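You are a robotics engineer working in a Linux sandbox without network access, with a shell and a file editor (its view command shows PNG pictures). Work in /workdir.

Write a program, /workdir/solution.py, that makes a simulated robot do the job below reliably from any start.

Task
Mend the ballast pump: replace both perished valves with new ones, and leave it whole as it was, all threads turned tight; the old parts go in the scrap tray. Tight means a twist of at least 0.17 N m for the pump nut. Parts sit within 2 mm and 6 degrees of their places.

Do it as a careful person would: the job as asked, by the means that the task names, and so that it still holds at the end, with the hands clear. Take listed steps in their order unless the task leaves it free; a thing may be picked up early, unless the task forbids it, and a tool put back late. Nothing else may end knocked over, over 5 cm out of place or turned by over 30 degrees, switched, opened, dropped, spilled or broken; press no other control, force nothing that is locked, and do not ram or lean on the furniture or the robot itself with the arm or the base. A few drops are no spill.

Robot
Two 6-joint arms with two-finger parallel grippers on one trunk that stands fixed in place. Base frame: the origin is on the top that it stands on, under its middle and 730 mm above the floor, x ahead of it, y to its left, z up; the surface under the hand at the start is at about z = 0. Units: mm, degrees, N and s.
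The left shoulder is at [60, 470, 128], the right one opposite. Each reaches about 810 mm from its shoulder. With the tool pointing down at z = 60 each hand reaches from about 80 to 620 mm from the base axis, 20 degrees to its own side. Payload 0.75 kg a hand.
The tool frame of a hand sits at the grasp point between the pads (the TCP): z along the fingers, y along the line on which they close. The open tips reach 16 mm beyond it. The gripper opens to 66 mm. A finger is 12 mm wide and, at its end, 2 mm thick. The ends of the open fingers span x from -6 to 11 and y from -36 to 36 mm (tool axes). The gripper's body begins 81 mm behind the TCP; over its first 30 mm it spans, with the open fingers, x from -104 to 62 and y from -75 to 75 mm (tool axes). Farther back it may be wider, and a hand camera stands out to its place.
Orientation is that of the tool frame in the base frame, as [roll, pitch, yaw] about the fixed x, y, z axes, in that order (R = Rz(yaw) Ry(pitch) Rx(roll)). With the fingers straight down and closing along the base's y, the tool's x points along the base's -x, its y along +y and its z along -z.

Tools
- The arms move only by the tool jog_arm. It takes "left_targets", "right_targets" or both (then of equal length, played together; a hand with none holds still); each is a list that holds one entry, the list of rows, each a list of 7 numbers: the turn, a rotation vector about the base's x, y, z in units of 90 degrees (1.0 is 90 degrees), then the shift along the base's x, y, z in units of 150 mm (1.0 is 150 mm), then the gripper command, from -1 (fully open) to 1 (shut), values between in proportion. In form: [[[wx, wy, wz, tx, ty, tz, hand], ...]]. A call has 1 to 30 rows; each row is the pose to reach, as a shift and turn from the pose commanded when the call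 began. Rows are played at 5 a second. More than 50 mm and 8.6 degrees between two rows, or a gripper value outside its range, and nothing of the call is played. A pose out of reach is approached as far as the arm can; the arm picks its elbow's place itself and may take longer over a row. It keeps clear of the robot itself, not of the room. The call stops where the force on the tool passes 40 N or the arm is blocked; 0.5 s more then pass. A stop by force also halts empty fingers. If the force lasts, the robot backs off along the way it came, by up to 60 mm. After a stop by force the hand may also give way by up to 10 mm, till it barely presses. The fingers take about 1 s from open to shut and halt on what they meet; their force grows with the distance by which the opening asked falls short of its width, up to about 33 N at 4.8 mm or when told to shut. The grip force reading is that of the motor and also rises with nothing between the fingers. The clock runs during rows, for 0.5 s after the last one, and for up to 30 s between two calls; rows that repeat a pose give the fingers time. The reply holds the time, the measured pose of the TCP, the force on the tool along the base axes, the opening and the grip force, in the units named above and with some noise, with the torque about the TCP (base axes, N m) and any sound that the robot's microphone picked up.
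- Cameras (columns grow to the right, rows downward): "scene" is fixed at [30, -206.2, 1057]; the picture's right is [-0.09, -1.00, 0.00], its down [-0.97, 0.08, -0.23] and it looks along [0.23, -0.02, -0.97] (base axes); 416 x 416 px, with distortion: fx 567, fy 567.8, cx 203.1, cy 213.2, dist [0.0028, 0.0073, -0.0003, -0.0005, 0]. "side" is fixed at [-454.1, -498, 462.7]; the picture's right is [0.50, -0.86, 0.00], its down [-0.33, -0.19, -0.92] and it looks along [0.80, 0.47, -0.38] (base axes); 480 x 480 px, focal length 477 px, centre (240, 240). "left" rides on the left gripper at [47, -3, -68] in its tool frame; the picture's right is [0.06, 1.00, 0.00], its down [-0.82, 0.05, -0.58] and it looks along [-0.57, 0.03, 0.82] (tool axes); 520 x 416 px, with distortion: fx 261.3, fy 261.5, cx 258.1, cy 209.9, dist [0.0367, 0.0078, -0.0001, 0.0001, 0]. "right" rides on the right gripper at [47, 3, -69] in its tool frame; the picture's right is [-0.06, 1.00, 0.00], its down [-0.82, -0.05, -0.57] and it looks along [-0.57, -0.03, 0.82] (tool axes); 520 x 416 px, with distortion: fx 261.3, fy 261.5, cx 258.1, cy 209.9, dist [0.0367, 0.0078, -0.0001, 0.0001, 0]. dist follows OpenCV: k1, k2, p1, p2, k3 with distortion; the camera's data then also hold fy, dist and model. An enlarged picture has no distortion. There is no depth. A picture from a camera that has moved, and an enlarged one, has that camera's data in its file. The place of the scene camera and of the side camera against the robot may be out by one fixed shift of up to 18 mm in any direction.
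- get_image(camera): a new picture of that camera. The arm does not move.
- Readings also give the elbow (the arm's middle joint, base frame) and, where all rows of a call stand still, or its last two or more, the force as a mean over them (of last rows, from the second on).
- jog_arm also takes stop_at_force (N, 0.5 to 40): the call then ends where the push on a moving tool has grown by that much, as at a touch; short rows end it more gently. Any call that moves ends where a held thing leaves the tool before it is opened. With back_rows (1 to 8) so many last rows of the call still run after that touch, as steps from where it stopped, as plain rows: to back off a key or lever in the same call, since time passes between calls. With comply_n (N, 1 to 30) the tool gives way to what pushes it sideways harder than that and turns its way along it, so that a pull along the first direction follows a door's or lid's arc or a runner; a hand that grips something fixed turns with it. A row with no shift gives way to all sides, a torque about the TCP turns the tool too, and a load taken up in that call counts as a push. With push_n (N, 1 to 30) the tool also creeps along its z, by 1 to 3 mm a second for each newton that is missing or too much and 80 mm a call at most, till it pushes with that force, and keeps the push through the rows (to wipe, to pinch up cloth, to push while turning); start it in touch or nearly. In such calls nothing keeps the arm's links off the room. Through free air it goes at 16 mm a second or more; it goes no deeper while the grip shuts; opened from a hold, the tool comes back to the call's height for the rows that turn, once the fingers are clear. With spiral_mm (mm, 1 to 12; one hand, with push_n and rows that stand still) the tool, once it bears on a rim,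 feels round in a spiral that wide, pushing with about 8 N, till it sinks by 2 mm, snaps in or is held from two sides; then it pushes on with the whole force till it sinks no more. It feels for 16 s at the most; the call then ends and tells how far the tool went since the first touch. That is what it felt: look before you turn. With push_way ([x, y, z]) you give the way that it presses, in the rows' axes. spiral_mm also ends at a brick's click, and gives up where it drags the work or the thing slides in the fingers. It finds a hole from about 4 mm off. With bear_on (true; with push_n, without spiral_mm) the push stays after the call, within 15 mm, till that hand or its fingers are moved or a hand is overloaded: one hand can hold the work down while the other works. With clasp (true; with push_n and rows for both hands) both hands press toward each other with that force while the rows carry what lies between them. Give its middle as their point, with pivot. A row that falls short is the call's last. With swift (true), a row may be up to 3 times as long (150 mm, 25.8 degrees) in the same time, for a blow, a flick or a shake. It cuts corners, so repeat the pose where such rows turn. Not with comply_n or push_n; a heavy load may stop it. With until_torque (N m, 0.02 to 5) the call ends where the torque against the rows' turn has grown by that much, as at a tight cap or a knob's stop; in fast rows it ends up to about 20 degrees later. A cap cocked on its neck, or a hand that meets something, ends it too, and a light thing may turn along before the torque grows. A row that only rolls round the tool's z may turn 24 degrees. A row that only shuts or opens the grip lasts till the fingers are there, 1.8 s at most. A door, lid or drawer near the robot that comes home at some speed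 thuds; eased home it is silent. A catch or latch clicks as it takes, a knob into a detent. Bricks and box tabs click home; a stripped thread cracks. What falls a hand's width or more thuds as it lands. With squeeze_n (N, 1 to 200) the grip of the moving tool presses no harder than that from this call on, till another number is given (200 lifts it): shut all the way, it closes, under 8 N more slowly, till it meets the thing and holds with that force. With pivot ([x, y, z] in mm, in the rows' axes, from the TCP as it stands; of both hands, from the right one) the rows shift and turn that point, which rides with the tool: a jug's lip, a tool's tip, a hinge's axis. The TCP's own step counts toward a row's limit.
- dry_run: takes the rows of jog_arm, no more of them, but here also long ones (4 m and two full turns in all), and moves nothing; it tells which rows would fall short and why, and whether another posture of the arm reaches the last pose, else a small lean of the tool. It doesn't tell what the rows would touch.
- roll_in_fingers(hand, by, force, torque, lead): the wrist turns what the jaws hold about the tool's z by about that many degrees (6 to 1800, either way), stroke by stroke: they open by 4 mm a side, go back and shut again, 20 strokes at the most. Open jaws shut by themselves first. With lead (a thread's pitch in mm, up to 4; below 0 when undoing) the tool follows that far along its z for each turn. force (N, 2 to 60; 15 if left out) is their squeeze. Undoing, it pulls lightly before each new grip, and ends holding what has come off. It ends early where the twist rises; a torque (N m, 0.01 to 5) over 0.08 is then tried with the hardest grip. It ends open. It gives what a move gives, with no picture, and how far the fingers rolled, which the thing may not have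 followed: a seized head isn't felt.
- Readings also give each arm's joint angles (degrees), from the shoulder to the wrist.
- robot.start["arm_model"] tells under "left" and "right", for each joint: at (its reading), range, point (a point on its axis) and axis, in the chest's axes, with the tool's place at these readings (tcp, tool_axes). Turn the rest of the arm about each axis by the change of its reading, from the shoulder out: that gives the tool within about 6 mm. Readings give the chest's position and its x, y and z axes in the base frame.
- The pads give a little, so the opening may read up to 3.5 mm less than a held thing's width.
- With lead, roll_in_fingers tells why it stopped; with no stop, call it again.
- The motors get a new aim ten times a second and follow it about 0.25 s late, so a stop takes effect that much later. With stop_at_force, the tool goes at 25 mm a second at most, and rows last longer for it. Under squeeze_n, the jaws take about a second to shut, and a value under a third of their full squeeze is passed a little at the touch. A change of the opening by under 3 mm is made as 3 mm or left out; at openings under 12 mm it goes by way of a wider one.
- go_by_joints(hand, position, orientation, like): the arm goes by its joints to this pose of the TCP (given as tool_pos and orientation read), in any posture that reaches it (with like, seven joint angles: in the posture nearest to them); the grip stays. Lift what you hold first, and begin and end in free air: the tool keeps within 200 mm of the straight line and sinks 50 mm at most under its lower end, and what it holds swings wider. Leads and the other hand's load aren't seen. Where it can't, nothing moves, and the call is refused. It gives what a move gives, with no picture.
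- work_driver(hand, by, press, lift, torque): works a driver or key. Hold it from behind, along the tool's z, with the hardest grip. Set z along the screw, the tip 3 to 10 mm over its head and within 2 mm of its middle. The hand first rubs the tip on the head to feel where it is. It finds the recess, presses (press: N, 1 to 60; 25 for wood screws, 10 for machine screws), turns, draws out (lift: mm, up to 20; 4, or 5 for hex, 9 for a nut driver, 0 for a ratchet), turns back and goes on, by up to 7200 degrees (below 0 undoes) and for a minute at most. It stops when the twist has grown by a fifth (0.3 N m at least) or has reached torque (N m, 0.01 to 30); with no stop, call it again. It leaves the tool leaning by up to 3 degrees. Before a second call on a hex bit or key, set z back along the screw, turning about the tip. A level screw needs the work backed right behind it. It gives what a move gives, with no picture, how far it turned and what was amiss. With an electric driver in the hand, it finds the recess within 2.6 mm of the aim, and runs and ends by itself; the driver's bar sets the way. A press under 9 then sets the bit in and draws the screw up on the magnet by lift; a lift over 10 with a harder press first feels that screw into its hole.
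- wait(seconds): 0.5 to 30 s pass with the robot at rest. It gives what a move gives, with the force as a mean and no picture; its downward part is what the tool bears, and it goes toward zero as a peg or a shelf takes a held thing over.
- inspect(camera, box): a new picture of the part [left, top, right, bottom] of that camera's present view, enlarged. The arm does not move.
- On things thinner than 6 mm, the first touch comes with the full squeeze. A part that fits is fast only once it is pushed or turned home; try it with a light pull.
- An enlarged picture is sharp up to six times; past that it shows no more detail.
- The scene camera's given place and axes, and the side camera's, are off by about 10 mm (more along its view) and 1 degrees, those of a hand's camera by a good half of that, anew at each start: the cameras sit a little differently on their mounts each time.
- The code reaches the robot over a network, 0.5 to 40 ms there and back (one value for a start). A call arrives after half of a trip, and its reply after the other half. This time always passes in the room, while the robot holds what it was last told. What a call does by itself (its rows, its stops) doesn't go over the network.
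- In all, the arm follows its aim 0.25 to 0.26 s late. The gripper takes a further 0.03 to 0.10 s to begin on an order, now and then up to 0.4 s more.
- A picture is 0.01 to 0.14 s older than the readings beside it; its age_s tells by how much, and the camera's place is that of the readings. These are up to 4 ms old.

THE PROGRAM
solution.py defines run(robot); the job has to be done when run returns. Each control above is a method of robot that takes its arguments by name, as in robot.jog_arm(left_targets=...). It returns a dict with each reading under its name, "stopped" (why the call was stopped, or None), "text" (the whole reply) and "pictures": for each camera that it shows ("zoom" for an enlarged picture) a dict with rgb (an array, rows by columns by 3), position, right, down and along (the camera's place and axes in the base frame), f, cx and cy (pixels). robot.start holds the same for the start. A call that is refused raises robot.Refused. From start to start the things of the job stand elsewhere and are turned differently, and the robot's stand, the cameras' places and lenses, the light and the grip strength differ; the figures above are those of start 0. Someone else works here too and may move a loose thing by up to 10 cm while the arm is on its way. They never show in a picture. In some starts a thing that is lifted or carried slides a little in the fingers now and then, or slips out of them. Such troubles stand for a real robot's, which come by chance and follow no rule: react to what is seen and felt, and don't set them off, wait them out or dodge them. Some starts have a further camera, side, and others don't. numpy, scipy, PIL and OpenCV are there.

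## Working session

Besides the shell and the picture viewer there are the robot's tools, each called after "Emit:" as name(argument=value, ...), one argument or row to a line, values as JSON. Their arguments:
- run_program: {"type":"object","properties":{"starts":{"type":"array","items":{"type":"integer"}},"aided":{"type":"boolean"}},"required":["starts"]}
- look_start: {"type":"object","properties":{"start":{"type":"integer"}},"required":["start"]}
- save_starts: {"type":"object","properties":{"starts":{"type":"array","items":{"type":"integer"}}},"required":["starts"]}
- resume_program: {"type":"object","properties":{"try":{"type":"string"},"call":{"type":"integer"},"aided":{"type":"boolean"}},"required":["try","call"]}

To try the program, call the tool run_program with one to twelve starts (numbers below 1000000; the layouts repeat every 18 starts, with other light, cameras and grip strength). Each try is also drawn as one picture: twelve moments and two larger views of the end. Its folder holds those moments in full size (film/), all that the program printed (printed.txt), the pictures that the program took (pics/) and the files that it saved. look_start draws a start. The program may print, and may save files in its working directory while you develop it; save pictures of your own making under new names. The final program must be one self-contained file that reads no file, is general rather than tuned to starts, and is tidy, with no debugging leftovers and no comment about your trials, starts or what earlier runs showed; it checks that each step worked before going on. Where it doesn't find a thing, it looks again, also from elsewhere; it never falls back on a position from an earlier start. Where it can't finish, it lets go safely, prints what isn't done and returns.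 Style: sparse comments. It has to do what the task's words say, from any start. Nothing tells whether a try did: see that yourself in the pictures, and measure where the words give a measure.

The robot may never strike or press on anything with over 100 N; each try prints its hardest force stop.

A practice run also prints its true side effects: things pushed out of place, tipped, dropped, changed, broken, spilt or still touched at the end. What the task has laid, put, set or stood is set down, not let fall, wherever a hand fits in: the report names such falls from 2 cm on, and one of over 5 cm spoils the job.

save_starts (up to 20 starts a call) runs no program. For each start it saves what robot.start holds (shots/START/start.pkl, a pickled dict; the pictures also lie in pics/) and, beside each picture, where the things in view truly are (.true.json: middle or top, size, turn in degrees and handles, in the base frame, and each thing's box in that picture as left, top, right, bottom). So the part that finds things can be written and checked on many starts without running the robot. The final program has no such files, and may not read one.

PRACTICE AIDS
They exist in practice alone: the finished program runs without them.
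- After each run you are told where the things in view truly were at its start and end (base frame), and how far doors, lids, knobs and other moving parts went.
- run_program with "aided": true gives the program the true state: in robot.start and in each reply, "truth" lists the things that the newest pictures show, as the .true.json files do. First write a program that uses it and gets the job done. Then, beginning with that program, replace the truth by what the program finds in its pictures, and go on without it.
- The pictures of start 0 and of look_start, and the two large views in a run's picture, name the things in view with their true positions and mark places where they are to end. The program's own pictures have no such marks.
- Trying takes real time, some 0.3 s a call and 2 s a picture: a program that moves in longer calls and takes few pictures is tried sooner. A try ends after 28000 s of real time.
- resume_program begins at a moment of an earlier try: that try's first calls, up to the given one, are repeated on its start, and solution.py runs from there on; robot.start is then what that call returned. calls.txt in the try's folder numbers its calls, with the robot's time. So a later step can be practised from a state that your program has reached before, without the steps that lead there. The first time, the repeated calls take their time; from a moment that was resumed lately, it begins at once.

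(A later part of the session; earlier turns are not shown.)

```bash
cd /workdir && cat src/f_job.py
```

```text
# ---------------------------------------------------------------- the job

TRAVEL = 155.0
ACROSS = -90 * DEG
STROKE = 160 * DEG
LEAD = 0.89
ON_BENCH = spread((8, 8, 0.7), (0.3, 0.3, 10))
ON_PUMP = spread((3, 3, 1), (0.2, 0.2, 1))
IN_HAND = spread((4, 0.3, 4), (0.3, 6, 0.3))


class Job:
    def __init__(self, robot):
        self.robot, self.arm = robot, Arm(robot, "right")
        self.eye, self.bench = Eye(robot, self.arm), Bench()
        self.pump = np.eye(4)
        self.nuts = [Part("nut", NUT, flat(0, y, 90), 19, 23.1, pad=0) for y in STUDS]
        self.stack = [Part("valve plate", PLATE, flat(0, 0, 45), 19, 41.3),
                      Part("pump head", HEAD, flat(0, 0, 59), 21, 41.3),
                      Part("clamp bar", BAR, flat(0, 0, 81), 18, 18.8)]
        self.old, self.new = ([Part(name, valve(paint), flat(0, y, 38), 24.5, 15, BODY_TOP) for y in SOCKETS]
                              for name, paint in (("perished valve", "brown"), ("new valve", "orange")))
        self.tray = Part("scrap tray", TRAY)
        self.parts = [*self.old, *self.stack, *self.nuts, *self.new, self.tray]
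        for part in (*self.new, self.tray):
            part.on = None

    def steps(self):
        yield "find the pump, the new valves and the tray", self.survey, ()
        for part in (*self.nuts, *self.stack[::-1]):
            yield f"take off the {part.name}", self.remove, (part,)
        for part in self.old:
            yield f"scrap a {part.name}", self.transfer, (part, self.scrap)
        for part in self.new:
            yield f"fit a {part.name}", self.transfer, (part, self.mount)
            yield f"line up a {part.name}", self.line_up, (part,)
        for part in (*self.stack, *self.nuts):
            yield f"put back the {part.name}", self.transfer, (part, self.mount)
        for part in self.nuts:
            yield "tighten a nut", self.tighten, (part,)

    # What is where

    def where(self, part):
        return {"bench": np.eye(4), "pump": self.pump, "hand": self.arm.pose}[part.on] @ part.at

    def assembly(self):
        return PUMP + [solid for part in self.parts if part.on == "pump" for solid in moved(part.shape, part.at)]

    def loose(self, but=()):
        return [solid for part in self.parts if part.on in ("bench", "hand") and part not in but
                for solid in moved(part.shape, self.where(part))]

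    def solids(self, *but):
        seated = [solid for part in self.parts if part.on == "pump" and part not in but
                  for solid in moved(part.shape, self.where(part))]
        return ROBOT + moved(PUMP, self.pump) + seated + self.loose(but)

    # Moving about

    def go(self, *targets, **options):
        stopped = self.arm.move(*targets, **options)
        if stopped:
            raise Trouble(f"the arm was stopped: {stopped}")

    def rise(self, height=TRAVEL):
        here = self.arm.pose
        if here[2, 3] < height - 8:
            self.go(shifted(here, z=height - here[2, 3]), step=12, hold=1)

    def travel(self, target):
        self.rise()
        self.go(shifted(target, z=max(TRAVEL - target[2, 3], 0)))
        if target[2, 3] < TRAVEL:
            self.go(target, step=15)

    def lower(self, target, heights, push=7.0):
        """Go down through these heights over target till something bears; the height reached."""
        for height in heights:
            stopped = self.arm.move(shifted(target, z=height), step=4, free=False)
            if stopped or self.arm.force[2] > 4 + push:
                break
        return self.arm.pose[2, 3] - target[2, 3]

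    # Looking

    def survey(self):
        arm, eye = self.arm, self.eye
        left = Arm(self.robot, "left")
        if left.pose[1, 3] < 330:
            left.move(downward(300, 450, 300, np.pi))
        scene = Picture(self.robot.get_image(camera="scene")["pictures"]["scene"])
        scene.mat = mat_tint([scene])
        pictures = list(self.overview())
        eye.mat = mat_tint(pictures)
        eye.mount = fit_mount(pictures, arm.width, eye.mount)
        views = [self.find_pump([scene, *map(eye.register, pictures)])]
        for x, y, z, heading in ((0, 0, 215, 150), (0, 0, 215, 200), (0, 20, 190, 270), (0, 0, 190, 315)):
            self.pump = eye.calibrate(views, self.pump)
            target = self.pump @ downward(x, y, z, heading * DEG)
            if arm.reaches(target):
                self.go(target)
                pictures.append(eye.look())
                views += self.pump_views(pictures[-1:], spread(10, 3), 12)
        if len(views) < 3:
            raise Trouble("the pump is not seen clearly")
        self.pump = eye.calibrate(views, self.pump)
        views += self.pump_views(map(eye.register, pictures[:-3]), spread(3, 1), 8)
        self.pump = eye.calibrate(views, self.pump)
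        pictures = list(map(eye.register, pictures))
        for part in (self.tray, *self.new):
            if not self.spot_in(part, pictures):
                self.search(part)
        for picture in pictures:
            self.bench.note(picture, self.solids(), clear_only=True)

    def overview(self):
        self.rise(250)
        for x, y in ((370, -290), (260, -290), (140, -290), (20, -210), (140, -70), (260, -70), (370, -70)):
            target = downward(x, y, 250, np.pi)
            if self.arm.reaches(target):
                self.go(target)
                yield self.eye.look()

    def find_pump(self, pictures):
        """Look from above at each likely place till the pump fits there."""
        shape, turns = self.assembly(), [flat(0, 0, 0, yaw * DEG) for yaw in range(0, 360, 8)]
        for picture in pictures:
            for _, rough in best_first(sightings(picture, shape, turns))[:2]:
                x, y = rough[:2, 3]
                if not self.arm.reaches(downward(x - 10, y, 280, np.pi)):
                    continue
                self.go(downward(x - 10, y, 280, np.pi))
                close = self.eye.look()
                guesses = best_first(likeness(close, shape, shifted(turn, x, y), reach=70) for turn in turns)[:10]
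                fits = [Fit(close, shape, likeness(close, shape, T, reach=14)[1], spread(20, 5), reach=14)
                        for _, T in guesses]
                self.pump = max(fits, key=lambda fit: fit.share * fit.count).pose
                for view in self.pump_views([close], spread(20, 5), 8, 0.68):
                    return view
        raise Trouble("the pump is not found")

    def pump_views(self, pictures, slack, reach, share=0.6):
        fits = [(picture, Fit(picture, self.assembly(), self.pump, slack, reach=reach)) for picture in pictures]
        return [(picture.q, inverse(picture.camera) @ fit.pose) for picture, fit in fits
                if fit.share > share and fit.count > 80]

    def see_pump(self):
        """Correct the pump's place for the arm's present posture."""
        picture = self.eye.look()
        fit = Fit(picture, self.assembly(), self.pump, ON_PUMP, self.loose())
        if fit.share < 0.45 or fit.count < 30:
            raise Trouble("the pump does not look as it should")
        self.pump = fit.pose
        return picture

    def measure(self, part, picture, guess, slack=ON_BENCH, reach=8):
        """The part's pose near guess, or None where the picture does not show it there."""
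        others = self.solids(part)
        fit = Fit(picture, part.shape, guess, slack, others, reach)
        if fit.share > 0.5 and fit.count >= 10 and likeness(picture, part.shape, fit.pose, others)[0] > 0.1:
            return fit.pose
        return None

    def spot_in(self, part, pictures):
        """Look for the part on the bench in these pictures."""
        start = 0.0 if part.at is None else yaw_of(part.at)
        rests = [flat(0, 0, 0, start + yaw * DEG) for yaw in ([0] if part.round else range(-90, 90, 10))]
        if part.shape is HEAD:
            rests += [rest @ flat(0, 0, 0, np.pi) for rest in rests]
        others = self.solids(part)
        found = [(score, T, picture) for picture in pictures for score, T in sightings(picture, part.shape, rests)
                 if score > 0.1 and distance(others, carry(T, [0, 0, 6])) > 4]
        for _, T, picture in best_first(found)[:5]:
            T = self.measure(part, picture, T)
            if T is not None:
                part.on, part.at = "bench", flat(*T[:2, 3], 0, yaw_of(T))
                return True
        return False

    def search(self, part):
        if not any(self.spot_in(part, [picture]) for picture in self.overview()):
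            raise Trouble(f"the {part.name} is not found")

    def locate(self, part):
        """Measure a part on the bench from here; whether it still lay about where it was."""
        picture, before = self.eye.look(), part.at
        T = self.measure(part, picture, flat(*before[:2, 3], 0, yaw_of(before)))
        if T is not None:
            part.at = flat(*T[:3, 3], yaw_of(T))
        elif not self.spot_in(part, [picture]):
            self.rise(250)
            if not self.spot_in(part, [self.eye.look()]):
                self.search(part)
            return False
        self.bench.note(picture, self.solids(), clear_only=True)
        return np.linalg.norm(gap(before, part.at)[:2]) < 15

    def check_hold(self, part):
        """Measure how the part sits between the pads."""
        if abs(self.arm.width - part.width) > 3:
            raise Trouble(f"the {part.name} is not in the hand")
        pads, tool = pose((part.pad, 0, 11)), self.arm.pose
        shape = moved(part.shape, inverse(pads) @ part.at)
        fit = Fit(self.eye.look(), shape, tool @ pads, IN_HAND, self.solids(part), 14)
        if fit.share < 0.4 or fit.count < 8:
            raise Trouble(f"the {part.name} is not seen in the hand")
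        part.at = inverse(tool) @ fit.pose @ inverse(pads) @ part.at

    # Taking

    def best_grasp(self, part):
        T, others = self.where(part), self.solids(part)
        headings = np.arange(0, 360, 15) * DEG if part.round else (ACROSS, -ACROSS)
        if part.on == "pump":
            headings = (ACROSS, -ACROSS)
        options = []
        for heading in headings:
            tool = T @ part.grasp(heading)
            room = self.bench.clearance(carry(tool, hull(part.opening + 2)), others).min()
            awkward = abs(wrap(yaw_of(tool) + 120 * DEG)) if part.round else abs(wrap(heading - ACROSS))
            options.append((min(room, 12) - 1.5 * awkward, heading, tool, room))
        for _, heading, tool, room in best_first(options):
            if (room > 0 or part.on == "pump") and self.arm.reaches(tool):
                return heading
        raise Trouble(f"the hand finds no room at the {part.name}")

    def reach_for(self, part):
        """Bring the open fingers round the part; the tool's pose there."""
        arm = self.arm
        for _ in range(5):
            heading = self.best_grasp(part)
            arm.opening = part.opening
            self.travel(shifted(self.where(part) @ part.grasp(heading), z=75))
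            if part.on == "pump":
                self.see_pump()
            elif not self.locate(part):
                continue
            arm.settle(shifted(self.where(part) @ part.grasp(heading), z=30), 1.0)
            if part.on == "pump":
                self.see_pump()
            elif not self.locate(part):
                continue
            return self.descend(self.where(part) @ part.grasp(heading))
        raise Trouble(f"the {part.name} does not stay in its place")

    def descend(self, tool):
        self.arm.settle(shifted(tool, z=18), 1.0)
        if self.lower(tool, (12, 6, 0.5)) > 3:
            raise Trouble("the fingers met something")
        self.arm.settle(tool, 0.7, 4)
        return tool

    def close_on(self, part):
        width = self.arm.grip(0)
        if abs(width - part.width) > 3:
            self.arm.grip(part.opening)
            raise Trouble(f"the fingers missed the {part.name}")

    def take(self, part):
        arm = self.arm
        if part in self.nuts and part.on == "pump":
            self.unscrew(part)
        else:
            self.reach_for(part)
            self.close_on(part)
        T, tool, seated = self.where(part), arm.pose, part.on == "pump"
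        held = inverse(tool) @ T
        twist = 0.0 if part.round else wrap(yaw_of(held) - ACROSS, np.pi)
        part.on, part.at = "hand", flat(held[0, 3], 0, held[2, 3], yaw_of(held) - twist) @ np.diag([1.0, -1, -1, 1])
        if seated:
            part.frame = self.pump
        tool = T @ inverse(part.at)
        clear = part.entry - part.seat[2, 3] + 10 if seated else 10
        for height in np.arange(10, clear + 10, 10):
            self.go(shifted(tool, z=height), step=4, free=False)
            if arm.force[2] < -16:
                raise Trouble(f"the {part.name} sticks")
        self.check_hold(part)

    def transfer(self, part, put):
        self.take(part)
        put(part)

    # Putting down

    def plan_spot(self, part, places, known):
        """The place nearest the pump that leaves room for the part and the hand."""
        yaws = np.arange(-180, 180, 30) * DEG
        grasp = part.grasp(ACROSS)
        points = np.vstack([part.footprint(), carry(grasp, hull(part.opening + 2))])
        room = self.bench.room_for(points + (0, 0, places[0, 2]), yaws, places * (1, 1, 0), known)
        cost = np.linalg.norm(places - self.pump[:3, 3], axis=1) / 25 + abs(wrap(yaws + 30 * DEG))[:, None]
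        score = np.where(room > 3, np.minimum(room, 20) - cost, -np.inf)
        for k in np.argsort(-score, None)[:400]:
            turn, place = np.unravel_index(k, score.shape)
            T = flat(*places[place], yaws[turn])
            if np.isfinite(score[turn, place]) and self.arm.reaches(T @ grasp, 15 * DEG):
                return T
        raise Trouble(f"there is no room for the {part.name}")

    def plan_parking(self, parts):
        """Share out the bare mat, the big parts first, and keep the new valves within reach."""
        known = self.solids(*[part for part in self.parts if part.on == "hand"])
        known += [rod("mat", *part.at[:2, 3], 24, (0, 24)) for part in self.new if part.on == "bench"]
        places = lattice(np.arange(-36, 430, 12), np.arange(-400, 30, 12), [0])
        for part in sorted(parts, key=lambda part: -len(part.footprint())):
            part.spot = self.plan_spot(part, places, known)
            reach = part.opening / 2 + 6
            known += moved([*part.shape, block("mat", (-reach, reach), (-8, 8), (0, 20))], part.spot)

    def spot_is_bare(self, part):
        self.bench.note(self.eye.look(), self.solids())
        return self.bench.clearance(carry(part.spot, part.footprint()), self.solids(part)).min() > 2

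    def remove(self, part):
        waiting = [other for other in (*self.nuts, *self.stack) if other.on == "pump"]
        for _ in range(4):
            if part.spot is None:
                self.plan_parking(waiting)
            self.travel(shifted(part.spot @ part.grasp(ACROSS), z=150))
            if self.spot_is_bare(part):
                break
            part.spot = None
        self.transfer(part, self.park)

    def set_down(self, part, T):
        """Stand the held part at T, which is turned about the vertical to suit the grip, and let go."""
        grasp = inverse(part.at)
        turn = ACROSS - yaw_of(grasp)
        T = T @ flat(0, 0, 0, turn if part.round else turn - wrap(turn, np.pi))
        self.travel(shifted(T @ grasp, z=45))
        self.check_hold(part)
        tool = T @ inverse(part.at)
        self.arm.settle(shifted(tool, z=28), 1.5)
        if self.lower(tool, (20, 12, 6, 2, 0, -2, -4), push=4) > 4:
            raise Trouble(f"something lies under the {part.name}")
        self.let_go(part, "bench", flat(*self.where(part)[:2, 3], T[2, 3], yaw_of(self.where(part))))

    def let_go(self, part, on, at):
        self.arm.grip(part.opening)
        part.on, part.at = on, at
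        self.go(shifted(self.arm.pose, z=30), step=6)

    def park(self, part):
        self.set_down(part, part.spot)

    def scrap(self, part):
        tray = self.tray
        for _ in range(4):
            places = carry(flat(*tray.at[:2, 3], 4, yaw_of(tray.at)), lattice((-20, 20), (-8, 0, 8), [0]))
            walls = self.solids(part, tray) + moved(TRAY[1:], tray.at)
            T = self.plan_spot(part, places, walls)
            self.travel(shifted(T @ part.grasp(ACROSS), z=140))
            if self.locate(tray):
                self.set_down(part, T)
                return
        raise Trouble("the tray does not stay in its place")

    # The pump

    def mount(self, part):
        arm = self.arm
        self.pump = part.frame if part.frame is not None else self.old[self.new.index(part)].frame
        depth = part.entry - part.seat[2, 3]

        def tool(x=0.0, y=0.0):
            grasp = inverse(part.at)
            turn = ACROSS - yaw_of(grasp) if part.round else 0.0
            if part in self.nuts:
                turn += self.wound_back()
            return self.pump @ pose((x, y, 0)) @ part.seat @ flat(0, 0, 0, turn) @ grasp

        self.travel(shifted(tool(), z=depth + 25))
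        for x, y in ((0, 0), (0, 0), (1, 0), (-1, 0), (0, 1), (0, -1), (1, 1), (-1, -1), (1, -1), (-1, 1)):
            arm.settle(shifted(tool(x, y), z=depth + 12), 1.0)
            self.check_hold(part)
            arm.settle(shifted(tool(x, y), z=depth + 4), 0.4, 12)
            if self.lower(tool(x, y), (depth, depth - 3, depth - 6)) < depth - 2.5:
                break
        else:
            raise Trouble(f"the {part.name} does not go on")
        if part in self.nuts:
            return self.run_down(part)
        if self.lower(tool(), [*np.arange(depth - 10, 2, -6), 1, -1, -3]) > 1.5:
            raise Trouble(f"the {part.name} does not go home")
        self.let_go(part, "pump", part.seat)
        self.see_pump()

    def line_up(self, part):
        pass

    # The nuts

    def wound_back(self):
        """The turn from ACROSS at which the wrist has a whole stroke of tightening before it."""
        swing = np.arctan2(*(self.pump[:2, 3] - self.arm.points[0, :2])[::-1])
        return swing + np.pi + STROKE - 12 * DEG - ACROSS - yaw_of(self.pump)

    def over(self, nut):
        T = self.where(nut)
        return T @ nut.grasp(yaw_of(inverse(T) @ self.arm.pose))

    def reach_nut(self, nut, start):
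        arm = self.arm
        arm.opening = nut.opening
        self.travel(self.where(nut) @ flat(0, 0, 28) @ nut.grasp(-120 * DEG))
        self.see_pump()
        arm.roll(start)
        self.descend(self.over(nut))

    def stroke(self, nut, start, **options):
        """Take a new grip with the wrist at start and turn the nut as far as the wrist goes."""
        arm = self.arm
        if abs(arm.q[5] - start) > 30 * DEG:
            arm.grip(nut.opening)
            arm.roll(start)
        arm.settle(self.over(nut), 0.7, 4)
        self.close_on(nut)
        stopped = arm.roll(-start, **options)
        nut.at = shifted(nut.at, z=LEAD * np.sign(start))
        return stopped

    def unscrew(self, nut):
        self.reach_nut(nut, STROKE)
        while nut.at[2, 3] < 97.5:
            if self.stroke(nut, STROKE):
                raise Trouble("the nut does not turn")
        nut.at = shifted(nut.at, z=-1)

    def run_down(self, nut):
        pass

    def tighten(self, nut):
        pass


def run(robot):
    job = Job(robot)
    for _, step, arguments in job.steps():
        step(*arguments)
```

```bash
cd /workdir && cat dev/wrap.py dev/x1.py dev/replay.py dev/lg.sh dev/common.py dev/collect.py
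```

```text
# ======================================================================= dev wrapper
import pickle, time, sys, traceback, os
np.set_printoptions(precision=2, suppress=True, linewidth=220)
S6=np.array([1,1,1,DEG,DEG,DEG])
_out=open(globals().get('LOGNAME','log.txt'),'w')
def say(*a): print(*a,file=_out,flush=True)
def fm(v,n=1): return '['+' '.join(f'{x:.{n}f}' for x in np.ravel(v))+']'
def pf(T): return fm(T[:3,3])+' t'+fm(T[:2,2]/DEG)+' y%.1f'%(yaw_of(T)/DEG)
_J=[None]; _depth=[0]
class Proxy:
    def __init__(s,robot): s.r=robot; s.start=robot.start; s.Refused=robot.Refused; s.n=0; s.truth=None; s.f=None if type(robot).__name__=='Replay' else open('calls.pkl','wb'); s.keep(('start',{},robot.start))
    def keep(s,c):
        if s.f is None: return
        r=dict(c[2]); r['pictures']={k:{**v,'rgb':cv2.imencode('.png',np.asarray(v['rgb'],np.uint8))[1]} for k,v in r.get('pictures',{}).items()}
        pickle.dump((c[0],c[1],r),s.f); s.f.flush()
    def __getattr__(s,name):
        def f(**k):
            r=getattr(s.r,name)(**k); s.n+=1; s.keep((name,k,r)); s.truth=r.get('truth') or s.truth
            t=r.get('text','')
            for l in t.split('\n'):
                if any(w in l.lower() for w in('sound','click','thud','crack','heard','short','reach')): say('   !!',l[:200])
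            return r
        return f
def _truth(name):
    j=_J[0]; return [(t['centre'],t['yaw'],t['tilt']) for t in (j.robot.truth or []) if name in t['name'] and 'centre' in t and 'gearbox' not in t['name']]
_jog=Arm.jog
def _logjog(s,aims,**o):
    r=_jog(s,aims,**o); j=_J[0]
    if j is not None and s is j.arm:
        P=inverse(j.pump); want=s.chain(aims[-1]+s.sag+s.offsets)[0]
        say('  '*_depth[0]+f'#{j.robot.n} {s.reply.get("time")}s',pf(P@s.pose),'j6 %.1f/%.1f'%(s.q[5]/DEG,aims[-1][5]/DEG),'F',fm(s.force),'M',fm(s.moment,2),'w',s.width,s.squeeze,o or '',r or '')
    return r
Arm.jog=_logjog
_fit=Fit.__init__
def _logfit(s,picture,shape,guess,slack,others=(),reach=8):
    _fit(s,picture,shape,guess,slack,others,reach); j=_J[0]
    say('  '*_depth[0]+f'fit #{j.robot.n if j else 0} {shape[0].paint} share %.2f n %d'%(s.share,s.count),'d',fm(six(inverse(guess)@s.pose)/S6),'at',pf(s.pose))
    if 'ONFIT' in globals(): ONFIT(s,picture,shape,others)
Fit.__init__=_logfit
def _traced(name,f):
    def g(s,*a,**k):
        say('  '*_depth[0]+'>',name,*[x.name for x in a if isinstance(x,Part)]); _depth[0]+=1; t=time.process_time()
        try:
            r=f(s,*a,**k)
            for x in a:
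                if isinstance(x,Part) and x.on: say('  '*_depth[0]+'=',name,x.name,x.on,pf(x.at),r if isinstance(r,(bool,np.bool_,float)) else '','cpu %.1f'%(time.process_time()-t),_truth(x.name) if name in('locate','let_go','check_hold','spot_in','stroke') else '')
            return r
        except Trouble as e: say('  '*_depth[0]+'TROUBLE in',name,e); raise
        finally: _depth[0]-=1
    return g
for _n,_f in list(vars(Job).items()):
    if callable(_f) and _n[0]!='_' and _n not in('steps','where','assembly','loose','solids','go','rise','over','overview','wound_back','travel','pump_views'): setattr(Job,_n,_traced(_n,_f))
class _P(pickle.Pickler):
    def persistent_id(s,o):
        if isinstance(o,Proxy): return 'robot'
        if isinstance(o,type) and globals().get(o.__name__) is o and o.__name__!='Rotation': return 'c'+o.__name__
        for n in('PLATE','HEAD','BAR','NUT','TRAY'):
            if o is globals()[n]: return 'c'+n
def load_job(path,robot):
    class U(pickle.Unpickler):
        def persistent_load(s,i): return robot if i=='robot' else globals()[i[1:]]
    return U(open(path,'rb')).load()
def run(robot):
    robot=Proxy(robot); first=0; res=globals().get('RESUME'); status='ok'
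    if res:
        job,n=load_job(f'/workdir/runs/{res[0]}/step{res[1]}.pkl',robot); first=res[1]; robot.n=n
    else: job=Job(robot)
    _J[0]=job
    try:
        for k,(text,step,args) in enumerate(job.steps()):
            if k<first: continue
            if k>=globals().get('LAST',99): break
            if robot.f: _P(open(f'step{k}.pkl','wb')).dump((job,robot.n))
            say(f'==== STEP {k} at call {robot.n}: {text}')
            step(*args)
            if k==0: say('mount',pf(job.eye.mount),'offsets',fm(job.arm.offsets/DEG,2),'pump',pf(job.pump))
        if robot.f: _P(open(f'step{k if k>=globals().get("LAST",99) else k+1}.pkl','wb')).dump((job,robot.n))
        if 'EXTRA' in globals(): EXTRA(job)
    except Exception as e:
        status=f'step {k} {type(e).__name__}: {e}'; say(traceback.format_exc())
        if type(robot.r).__name__=='Replay': raise
        job.eye.look(); robot.get_image(camera='scene')
    say('END',status); print('END',status)
def _zoom(job,P,half=22):
    c=job.eye.register(_lastpic[0]).pixels(P) ; job.eye.look([int(c[0]-half*1.25*2),int(c[1]-half*2),int(c[0]+half*1.25*2),int(c[1]+half*2)])
_lastpic=[None]
def _line_up(self,part):
    for z in (40,18):
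        self.arm.settle(shifted(self.where(part)@part.grasp(ACROSS),z=z),1.0)
        p=_lastpic[0]=self.eye.look(); _zoom(self,carry(self.where(part),[0,0,16]))
    say('valves',_truth('new valve'))
Job.line_up=_line_up
def _run_down(self,nut):
    arm=self.arm; nut.on,nut.at='pump',shifted(nut.seat,z=6.5)
    for k in range(12):
        if k:
            arm.grip(nut.opening); arm.roll(-STROKE); arm.settle(self.over(nut),.7,4); self.close_on(nut)
        stopped=arm.roll(0,step=8*DEG,until_torque=.12) or arm.roll(STROKE,step=8*DEG,until_torque=.12)
        self.eye.look(); say('stroke',k,stopped,_truth('pump nut'))
        if stopped: break
        nut.at=shifted(nut.at,z=-LEAD if nut.at[2,3]>90 else 0)
    say(arm.reply['text'])
    for k in range(25):
        if arm.q[5]>170*DEG: break
        arm.jog([arm.aim+np.r_[0,0,0,0,0,2*DEG]]*3); say('tight',arm.q[5]/DEG,arm.aim[5]/DEG,arm.moment[2])
        if abs(arm.moment[2])>.42: break
    self.eye.look(); say(_truth('pump nut'))
    self.let_go(nut,'pump',nut.seat)
Job.run_down=_run_down
"""python3 dev/replay.py RUN [step] [last] : run the current source on a logged try"""
import sys; sys.path.insert(0,'/workdir/dev')
from common import *
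import cv2
def load_calls(run):
    f=open(f'/workdir/runs/{run}/calls.pkl','rb'); C=[]
    while True:
        try: C.append(pickle.load(f))
        except EOFError: return C
def decoded(r): return {**r,'pictures':{k:{**v,'rgb':cv2.imdecode(v['rgb'],1)} for k,v in r['pictures'].items()}}
class Done(BaseException): pass
class Replay:
    replay=True
    class Refused(Exception): pass
    def __init__(s,run,k=0): s.C=load_calls(run); s.k=k; s.start=decoded(s.C[0][2])
    def __getattr__(s,name):
        def f(**kw):
            while True:
                s.k+=1
                if s.k>=len(s.C): raise Done('log ended')
                if s.C[s.k][0]==name: return decoded(s.C[s.k][2])
                if name=='jog_arm': s.k-=1; j=s.k; 
                if name=='jog_arm':
                    while s.C[j][0]!='jog_arm' and j>0: j-=1
                    return decoded(s.C[j][2])
        return f
def overlay(g,picture,fit,shape,path,scale=2):
    im=np.clip(picture.soft,0,255).astype(np.uint8); im=cv2.resize(im,None,fx=scale,fy=scale,interpolation=cv2.INTER_CUBIC)
    if hasattr(fit,'good') and len(fit.good)==len(fit.trace.points):
        for p,ok in zip(picture.pixels(g['carry'](fit.pose,fit.trace.points)),fit.good): cv2.circle(im,tuple(int(v) for v in p*scale),1,(0,255,0) if ok else (255,0,0),-1)
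    cv2.putText(im,'%s %.2f %d'%(shape[0].paint,fit.share,fit.count),(5,40),0,0.8,(255,255,0),2)
    Image.fromarray(im).save(path)
def setup(g):
    g['LOGNAME']='/tmp/replay.txt'; load_src(g); exec(compile(open('/workdir/dev/wrap.py').read(),'/workdir/dev/wrap.py','exec'),g)
def job_at(g,run,step):
    R=Replay(run); P=g['Proxy'](R); job,n=g['load_job'](f'/workdir/runs/{run}/step{step}.pkl',P)
    first=min(int(f[4:-4]) for f in os.listdir(f'/workdir/runs/{run}') if f.startswith('step'))
    R.base=g['load_job'](f'/workdir/runs/{run}/step{first}.pkl',P)[1]; R.k=n-R.base; P.n=n; g['_J'][0]=job
    return job,R
if __name__=='__main__':
    g=globals(); setup(g); run_=sys.argv[1]; step=int(sys.argv[2]) if len(sys.argv)>2 else 0; last=int(sys.argv[3]) if len(sys.argv)>3 else step+1
    os.system('rm -rf /tmp/fits; mkdir -p /tmp/fits'); cnt=[0]
    job,R=job_at(g,run_,step)
    def ONFIT(f,p,shape,others): cnt[0]+=1; overlay(g,p,f,shape,f'/tmp/fits/{R.k+R.base:04d}_{cnt[0]:03d}.png')
    try:
        for k,(text,fn,args) in enumerate(job.steps()):
            if step<=k<last: say('==== STEP',k,text); fn(*args)
    except (Done,Trouble) as e: print('END',e)
#!/bin/bash
# lg.sh RUN FIRSTSTEP [LASTSTEP]
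awk -v a=$2 -v b=${3:-$2} '/^==== STEP/{k=$3} k>=a&&k<=b' /workdir/runs/$1/log.txt | sed 's/^ *//' | cut -c1-${W:-170}
import pickle, glob, os, sys, json
import numpy as np
np.set_printoptions(precision=2, suppress=True, linewidth=220)
from PIL import Image
def load_src(g, upto='z'):
    for f in sorted(glob.glob('/workdir/src/*.py')):
        if os.path.basename(f)[0]<=upto: exec(compile(open(f).read(),f,'exec'),g)
"""Collect Fit calls from replays: (run, call, picture, shape, guess, slack, others, reach, caller)"""
import sys; sys.path.insert(0,'/workdir/dev')
from replay import *
import inspect
def collect(g,runs,steps=None):
    out=[]; orig=g['Fit'].__init__
    def spy(s,picture,shape,guess,slack,others=(),reach=8):
        orig(s,picture,shape,guess,slack,others,reach)
        out.append(dict(run=cur[0],step=cur[2],call=cur[1].k+cur[1].base,picture=picture,shape=shape,guess=guess,slack=slack,others=list(others),reach=reach,caller=inspect.stack()[1].function,fit=s,tool=g['_J'][0].arm.pose,pump=g['_J'][0].pump,truth=g['_J'][0].robot.truth))
    g['Fit'].__init__=spy
    for run in runs:
        for step in sorted(int(f[4:-4]) for f in os.listdir(f'/workdir/runs/{run}') if f.startswith('step')):
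            if step==0 or (steps and step not in steps): continue
            job,R=job_at(g,run,step); cur=(run,R,step)
            try:
                for k,(text,fn,args) in enumerate(job.steps()):
                    if k==step: fn(*args)
            except (Done,g['Trouble']): pass
    g['Fit'].__init__=orig
    return out
```

View /workdir/start0/pics/000_scene.png

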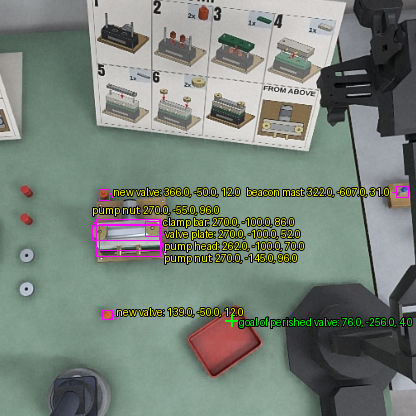

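```bash
cd /workdir && ls runs | tail -20 && ls runs/015_start9 && grep "==== STEP" runs/015_start9/log.txt && dev/lg.sh 015_start9 15 | head -70
```

```text
009_start12
009_start14
009_start15
010_start12
010_start14
010_start15
011_start14
011_start15
012_start14
013_start0
013_start14
013_start17
014_start0
014_start11
014_start17
014_start9
015_start0
015_start12
015_start14
015_start9
calls.pkl
calls.txt
film
film.png
log.txt
pics
printed.txt
solution.py
step0.pkl
step1.pkl
step10.pkl
step11.pkl
step12.pkl
step13.pkl
step14.pkl
step15.pkl
step2.pkl
step3.pkl
step4.pkl
step5.pkl
step6.pkl
step7.pkl
step8.pkl
step9.pkl
==== STEP 0 at call 0: find the pump, the new valves and the tray
==== STEP 1 at call 25: take off the nut
==== STEP 2 at call 115: take off the nut
==== STEP 3 at call 196: take off the clamp bar
==== STEP 4 at call 229: take off the pump head
==== STEP 5 at call 265: take off the valve plate
==== STEP 6 at call 300: scrap a perished valve
==== STEP 7 at call 333: scrap a perished valve
==== STEP 8 at call 369: fit a new valve
==== STEP 9 at call 413: line up a new valve
==== STEP 10 at call 421: fit a new valve
==== STEP 11 at call 456: line up a new valve
==== STEP 12 at call 462: put back the valve plate
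==== STEP 13 at call 504: put back the pump head
==== STEP 14 at call 549: put back the clamp bar
==== STEP 15 at call 590: put back the nut
==== STEP 15 at call 590: put back the nut
> transfer nut
> take nut
> reach_for nut
> best_grasp nut
= best_grasp nut bench [156.4 -64.2 0.0] t[0.0 -0.0] y-151.9 0.5235987755982988 cpu 0.0 
#591 859.0s [-0.8 0.6 154.8] t[-0.1 0.6] y-89.5 j6 -34.7/-35.1 F [0.3 -0.3 -4.7] M [0.11 -0.10 0.02] w 34.9 0.1  
#592 861.0s [-105.3 83.7 153.5] t[-0.4 -0.5] y-122.6 j6 17.2/17.0 F [-1.3 -8.1 -2.6] M [0.17 -0.02 0.03] w 34.9 0.2  
#593 862.8s [-104.5 83.1 98.1] t[-0.3 0.0] y-122.9 j6 17.3/17.1 F [0.2 1.9 4.0] M [-0.18 0.09 0.01] w 34.9 0.0  
> locate nut
> measure nut
fit #594 brass share 0.61 n 19 d [1.4 -0.5 -0.0 -0.0 0.0 -2.6] at [155.0 -64.4 -0.0] t[-0.0 -0.0] y-154.6
= measure nut bench [156.4 -64.2 0.0] t[0.0 -0.0] y-151.9  cpu 0.0 
= locate nut bench [155.0 -64.4 -0.0] t[0.0 -0.0] y-154.6 True cpu 0.2 [([87.0, -257.0, 7.0], 99.0, 0), ([162.0, -68.0, 7.0], 104.0, 0)]
#595 864.4s [-105.1 82.1 48.5] t[-0.2 -0.2] y-125.6 j6 20.1/20.0 F [1.1 3.0 3.3] M [-0.13 0.08 -0.04] w 34.9 0.1  
#596 865.5s [-106.2 81.1 49.7] t[-0.3 -0.4] y-125.6 j6 20.2/20.0 F [0.2 -0.9 -4.7] M [0.12 -0.05 -0.02] w 34.9 0.0  
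#597 866.7s [-106.3 83.2 51.3] t[-0.1 0.2] y-125.5 j6 20.2/19.9 F [1.6 3.2 -1.8] M [-0.17 0.04 0.01] w 34.9 0.2  
> locate nut
> measure nut
fit #598 brass share 0.93 n 41 d [0.8 0.5 -0.1 -0.1 0.0 -1.5] at [154.5 -65.2 -0.1] t[0.0 -0.1] y-156.0
= measure nut bench [155.0 -64.4 -0.0] t[0.0 -0.0] y-154.6  cpu 0.0 
= locate nut bench [154.5 -65.2 -0.1] t[0.0 -0.0] y-156.0 True cpu 0.2 [([87.0, -257.0, 7.0], 99.0, 0), ([162.0, -68.0, 7.0], 104.0, 0)]
> descend
#599 868.1s [-106.7 82.0 39.3] t[-0.2 0.3] y-126.9 j6 21.5/21.5 F [0.2 1.3 3.6] M [0.01 0.05 0.03] w 34.9 0.1  
> lower
#600 869.4s [-107.0 80.8 30.4] t[-0.3 -0.3] y-127.3 j6 21.8/21.6 F [0.4 -0.6 1.5] M [0.09 -0.06 -0.04] w 34.9 0.0  
#601 870.8s [-106.7 80.8 27.0] t[-0.4 -0.4] y-127.3 j6 21.8/21.5 F [-0.2 0.8 2.8] M [-0.18 0.05 -0.02] w 34.9 0.1  
#602 872.1s [-107.3 81.1 21.1] t[-0.4 -0.3] y-127.4 j6 22.0/21.4 F [0.9 2.3 3.0] M [-0.16 0.04 -0.01] w 34.9 0.0  
= reach_for nut bench [154.5 -65.2 -0.1] t[0.0 -0.0] y-156.0  cpu 0.5 
> close_on nut
#603 873.5s [-107.6 80.7 19.8] t[-0.4 -0.5] y-127.1 j6 21.8/21.4 F [0.8 0.9 10.6] M [-0.22 0.11 -0.08] w 23.2 32.8  
= close_on nut bench [154.5 -65.2 -0.1] t[0.0 -0.0] y-156.0  cpu 0.0 
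#604 875.0s [-108.1 80.1 27.8] t[-0.3 -0.3] y-127.1 j6 21.8/21.4 F [0.5 0.6 -4.5] M [0.16 -0.06 -0.01] w 23.0 32.7  
> check_hold nut
fit #605 brass share 1.00 n 37 d [-2.7 -0.4 3.3 0.0 6.2 0.0] at [155.1 -64.7 12.5] t[-3.7 -5.2] y-126.2
= check_hold nut hand [-3.1 -0.4 22.4] t[-6.2 0.0] y30.1  cpu 0.0 [([87.0, -257.0, 7.0], 99.0, 0), ([162.0, -68.0, 15.0], 104.0, 0)]
= take nut hand [-3.1 -0.4 22.4] t[-6.2 0.0] y30.1  cpu 0.6 
> mount nut
#606 878.1s [-108.4 78.8 153.0] t[-0.2 -0.5] y-126.8 j6 21.5/21.4 F [-0.9 -0.4 -4.9] M [0.13 -0.03 0.01] w 23.0 33.1  
#607 883.6s [5.9 -39.1 158.9] t[-5.5 -2.0] y25.0 j6 -155.7/-156.0 F [3.6 5.8 -0.4] M [0.10 -0.10 0.00] w 23.0 33.3  
#608 884.8s [4.5 -44.5 147.8] t[-5.9 -2.8] y24.9 j6 -155.9/-156.2 F [-0.7 2.1 3.3] M [-0.12 0.12 -0.07] w 23.0 32.7  
#609 886.0s [4.9 -43.3 133.7] t[-5.5 -2.8] y25.1 j6 -155.9/-156.3 F [0.7 0.7 3.3] M [-0.11 0.16 0.04] w 23.0 32.5  
> check_hold nut
fit #610 brass share 1.00 n 35 d [-0.3 -0.0 0.6 0.0 0.6 -0.0] at [267.0 -188.1 122.4] t[-4.8 -2.5] y26.2
= check_hold nut hand [-3.2 -0.4 23.0] t[-6.8 0.1] y30.1  cpu 0.0 [([87.0, -257.0, 7.0], 99.0, 0), ([272.0, -194.0, 121.0], -104.0, 6)]
#611 887.2s [6.0 -43.2 128.2] t[-6.1 -2.8] y25.2 j6 -156.6/-156.7 F [-0.3 1.0 3.2] M [-0.17 0.08 -0.01] w 23.2 33.1  
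#612 888.4s [5.9 -43.2 126.6] t[-6.2 -2.9] y25.2 j6 -156.6/-156.2 F [0.1 -1.1 1.4] M [-0.01 0.02 0.00] w 23.2 32.7  
#613 889.5s [5.1 -42.4 127.3] t[-5.9 -3.1] y25.2 j6 -156.2/-155.9 F [0.6 -0.1 -4.7] M [0.12 -0.13 0.00] w 23.2 33.2  
#614 890.7s [5.2 -42.1 128.3] t[-6.2 -2.7] y24.9 j6 -156.2/-156.2 F [-0.4 0.4 -5.2] M [0.13 -0.12 -0.01] w 23.2 32.6  
#615 891.8s [6.2 -42.7 126.3] t[-6.1 -3.1] y25.0 j6 -156.2/-156.3 F [-1.3 -1.3 1.1] M [0.10 -0.07 -0.03] w 23.2 32.8  
#616 893.0s [6.0 -42.7 128.5] t[-5.9 -2.8] y25.0 j6 -156.2/-156.3 F [3.6 2.4 -1.6] M [0.10 -0.14 0.00] w 23.2 33.1  
#617 894.1s [5.9 -42.9 127.4] t[-6.0 -2.9] y25.0 j6 -156.2/-156.4 F [-0.3 -0.1 2.7] M [-0.04 0.05 -0.01] w 23.2 32.8  
#618 895.3s [4.5 -42.9 126.5] t[-6.4 -2.9] y25.0 j6 -156.3/-156.5 F [1.3 1.7 2.5] M [0.01 0.00 0.01] w 23.2 33.2  
#619 896.4s [4.6 -43.9 126.8] t[-6.5 -3.2] y25.1 j6 -156.3/-156.5 F [-4.1 -6.3 -2.8] M [0.17 -0.07 -0.01] w 23.2 33.0  
#620 897.6s [5.4 -43.1 127.2] t[-5.9 -3.1] y25.1 j6 -156.1/-156.3 F [0.2 -0.6 -4.2] M [-0.02 0.07 -0.05] w 23.2 33.4  
> lower
#621 898.8s [6.9 -42.6 123.7] t[-5.7 -2.7] y25.1 j6 -156.3/-156.7 F [0.4 0.7 3.2] M [-0.17 0.09 0.01] w 23.2 32.4  
#622 899.9s [6.4 -41.9 120.9] t[-5.8 -2.6] y25.4 j6 -156.7/-156.7 F [1.2 -0.1 6.9] M [-0.15 0.07 0.04] w 23.2 32.6  
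#623 901.1s [6.8 -41.5 120.5] t[-5.7 -2.4] y25.5 j6 -156.8/-156.6 F [3.6 1.2 14.0] M [-0.22 0.23 -0.02] w 23.2 33.2  
#624 907.8s [9.6 -43.8 117.7] t[-5.1 -2.8] y-131.6 j6 0.4/0.2 F [3.8 0.2 2.1] M [0.15 -0.03 -0.03] w 23.0 33.0 {'until_torque': 0.12} 
#625 915.4s [10.7 -47.1 117.1] t[-5.4 -3.3] y69.0 j6 159.5/159.8 F [2.8 -6.7 3.1] M [-0.03 -0.16 0.10] w 23.0 32.8 {'until_torque': 0.12} 
stroke 0 None [([87.0, -257.0, 7.0], 99.0, 0), ([279.0, -199.0, 105.0], -56.0, 11)]
#627 916.8s [7.3 -43.8 116.7] t[-5.8 -2.8] y69.1 j6 159.6/159.8 F [1.6 -0.4 2.5] M [-0.18 0.04 0.01] w 35.4 0.8  
#628 920.5s [5.5 -42.6 115.4] t[-6.1 -2.8] y28.2 j6 -159.5/-159.8 F [-2.3 -2.7 0.1] M [0.03 -0.10 -0.03] w 35.0 0.1  
#629 921.7s [0.8 -43.8 117.6] t[0.1 0.7] y28.4 j6 -157.0/-156.7 F [4.2 6.3 1.0] M [-0.12 0.12 -0.05] w 35.0 0.0  
#630 922.9s [-0.0 -45.7 113.4] t[0.1 -0.3] y28.1 j6 -156.1/-156.1 F [0.6 1.0 2.7] M [0.00 0.04 -0.03] w 35.0 0.1  
#631 924.0s [-1.0 -44.9 114.2] t[-0.0 -0.1] y28.0 j6 -156.1/-156.6 F [-0.5 1.2 -3.7] M [0.05 -0.05 0.01] w 35.0 0.1  
#632 925.2s [-0.5 -45.3 114.8] t[0.0 -0.0] y28.1 j6 -156.3/-156.9 F [-0.4 1.2 -4.8] M [0.08 -0.11 0.01] w 35.0 0.1  
> close_on nut
#633 926.7s [0.7 -45.3 116.2] t[0.4 0.2] y28.2 j6 -156.3/-156.9 F [3.6 3.6 0.1] M [-0.13 0.14 0.04] w 5.4 32.7  
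```

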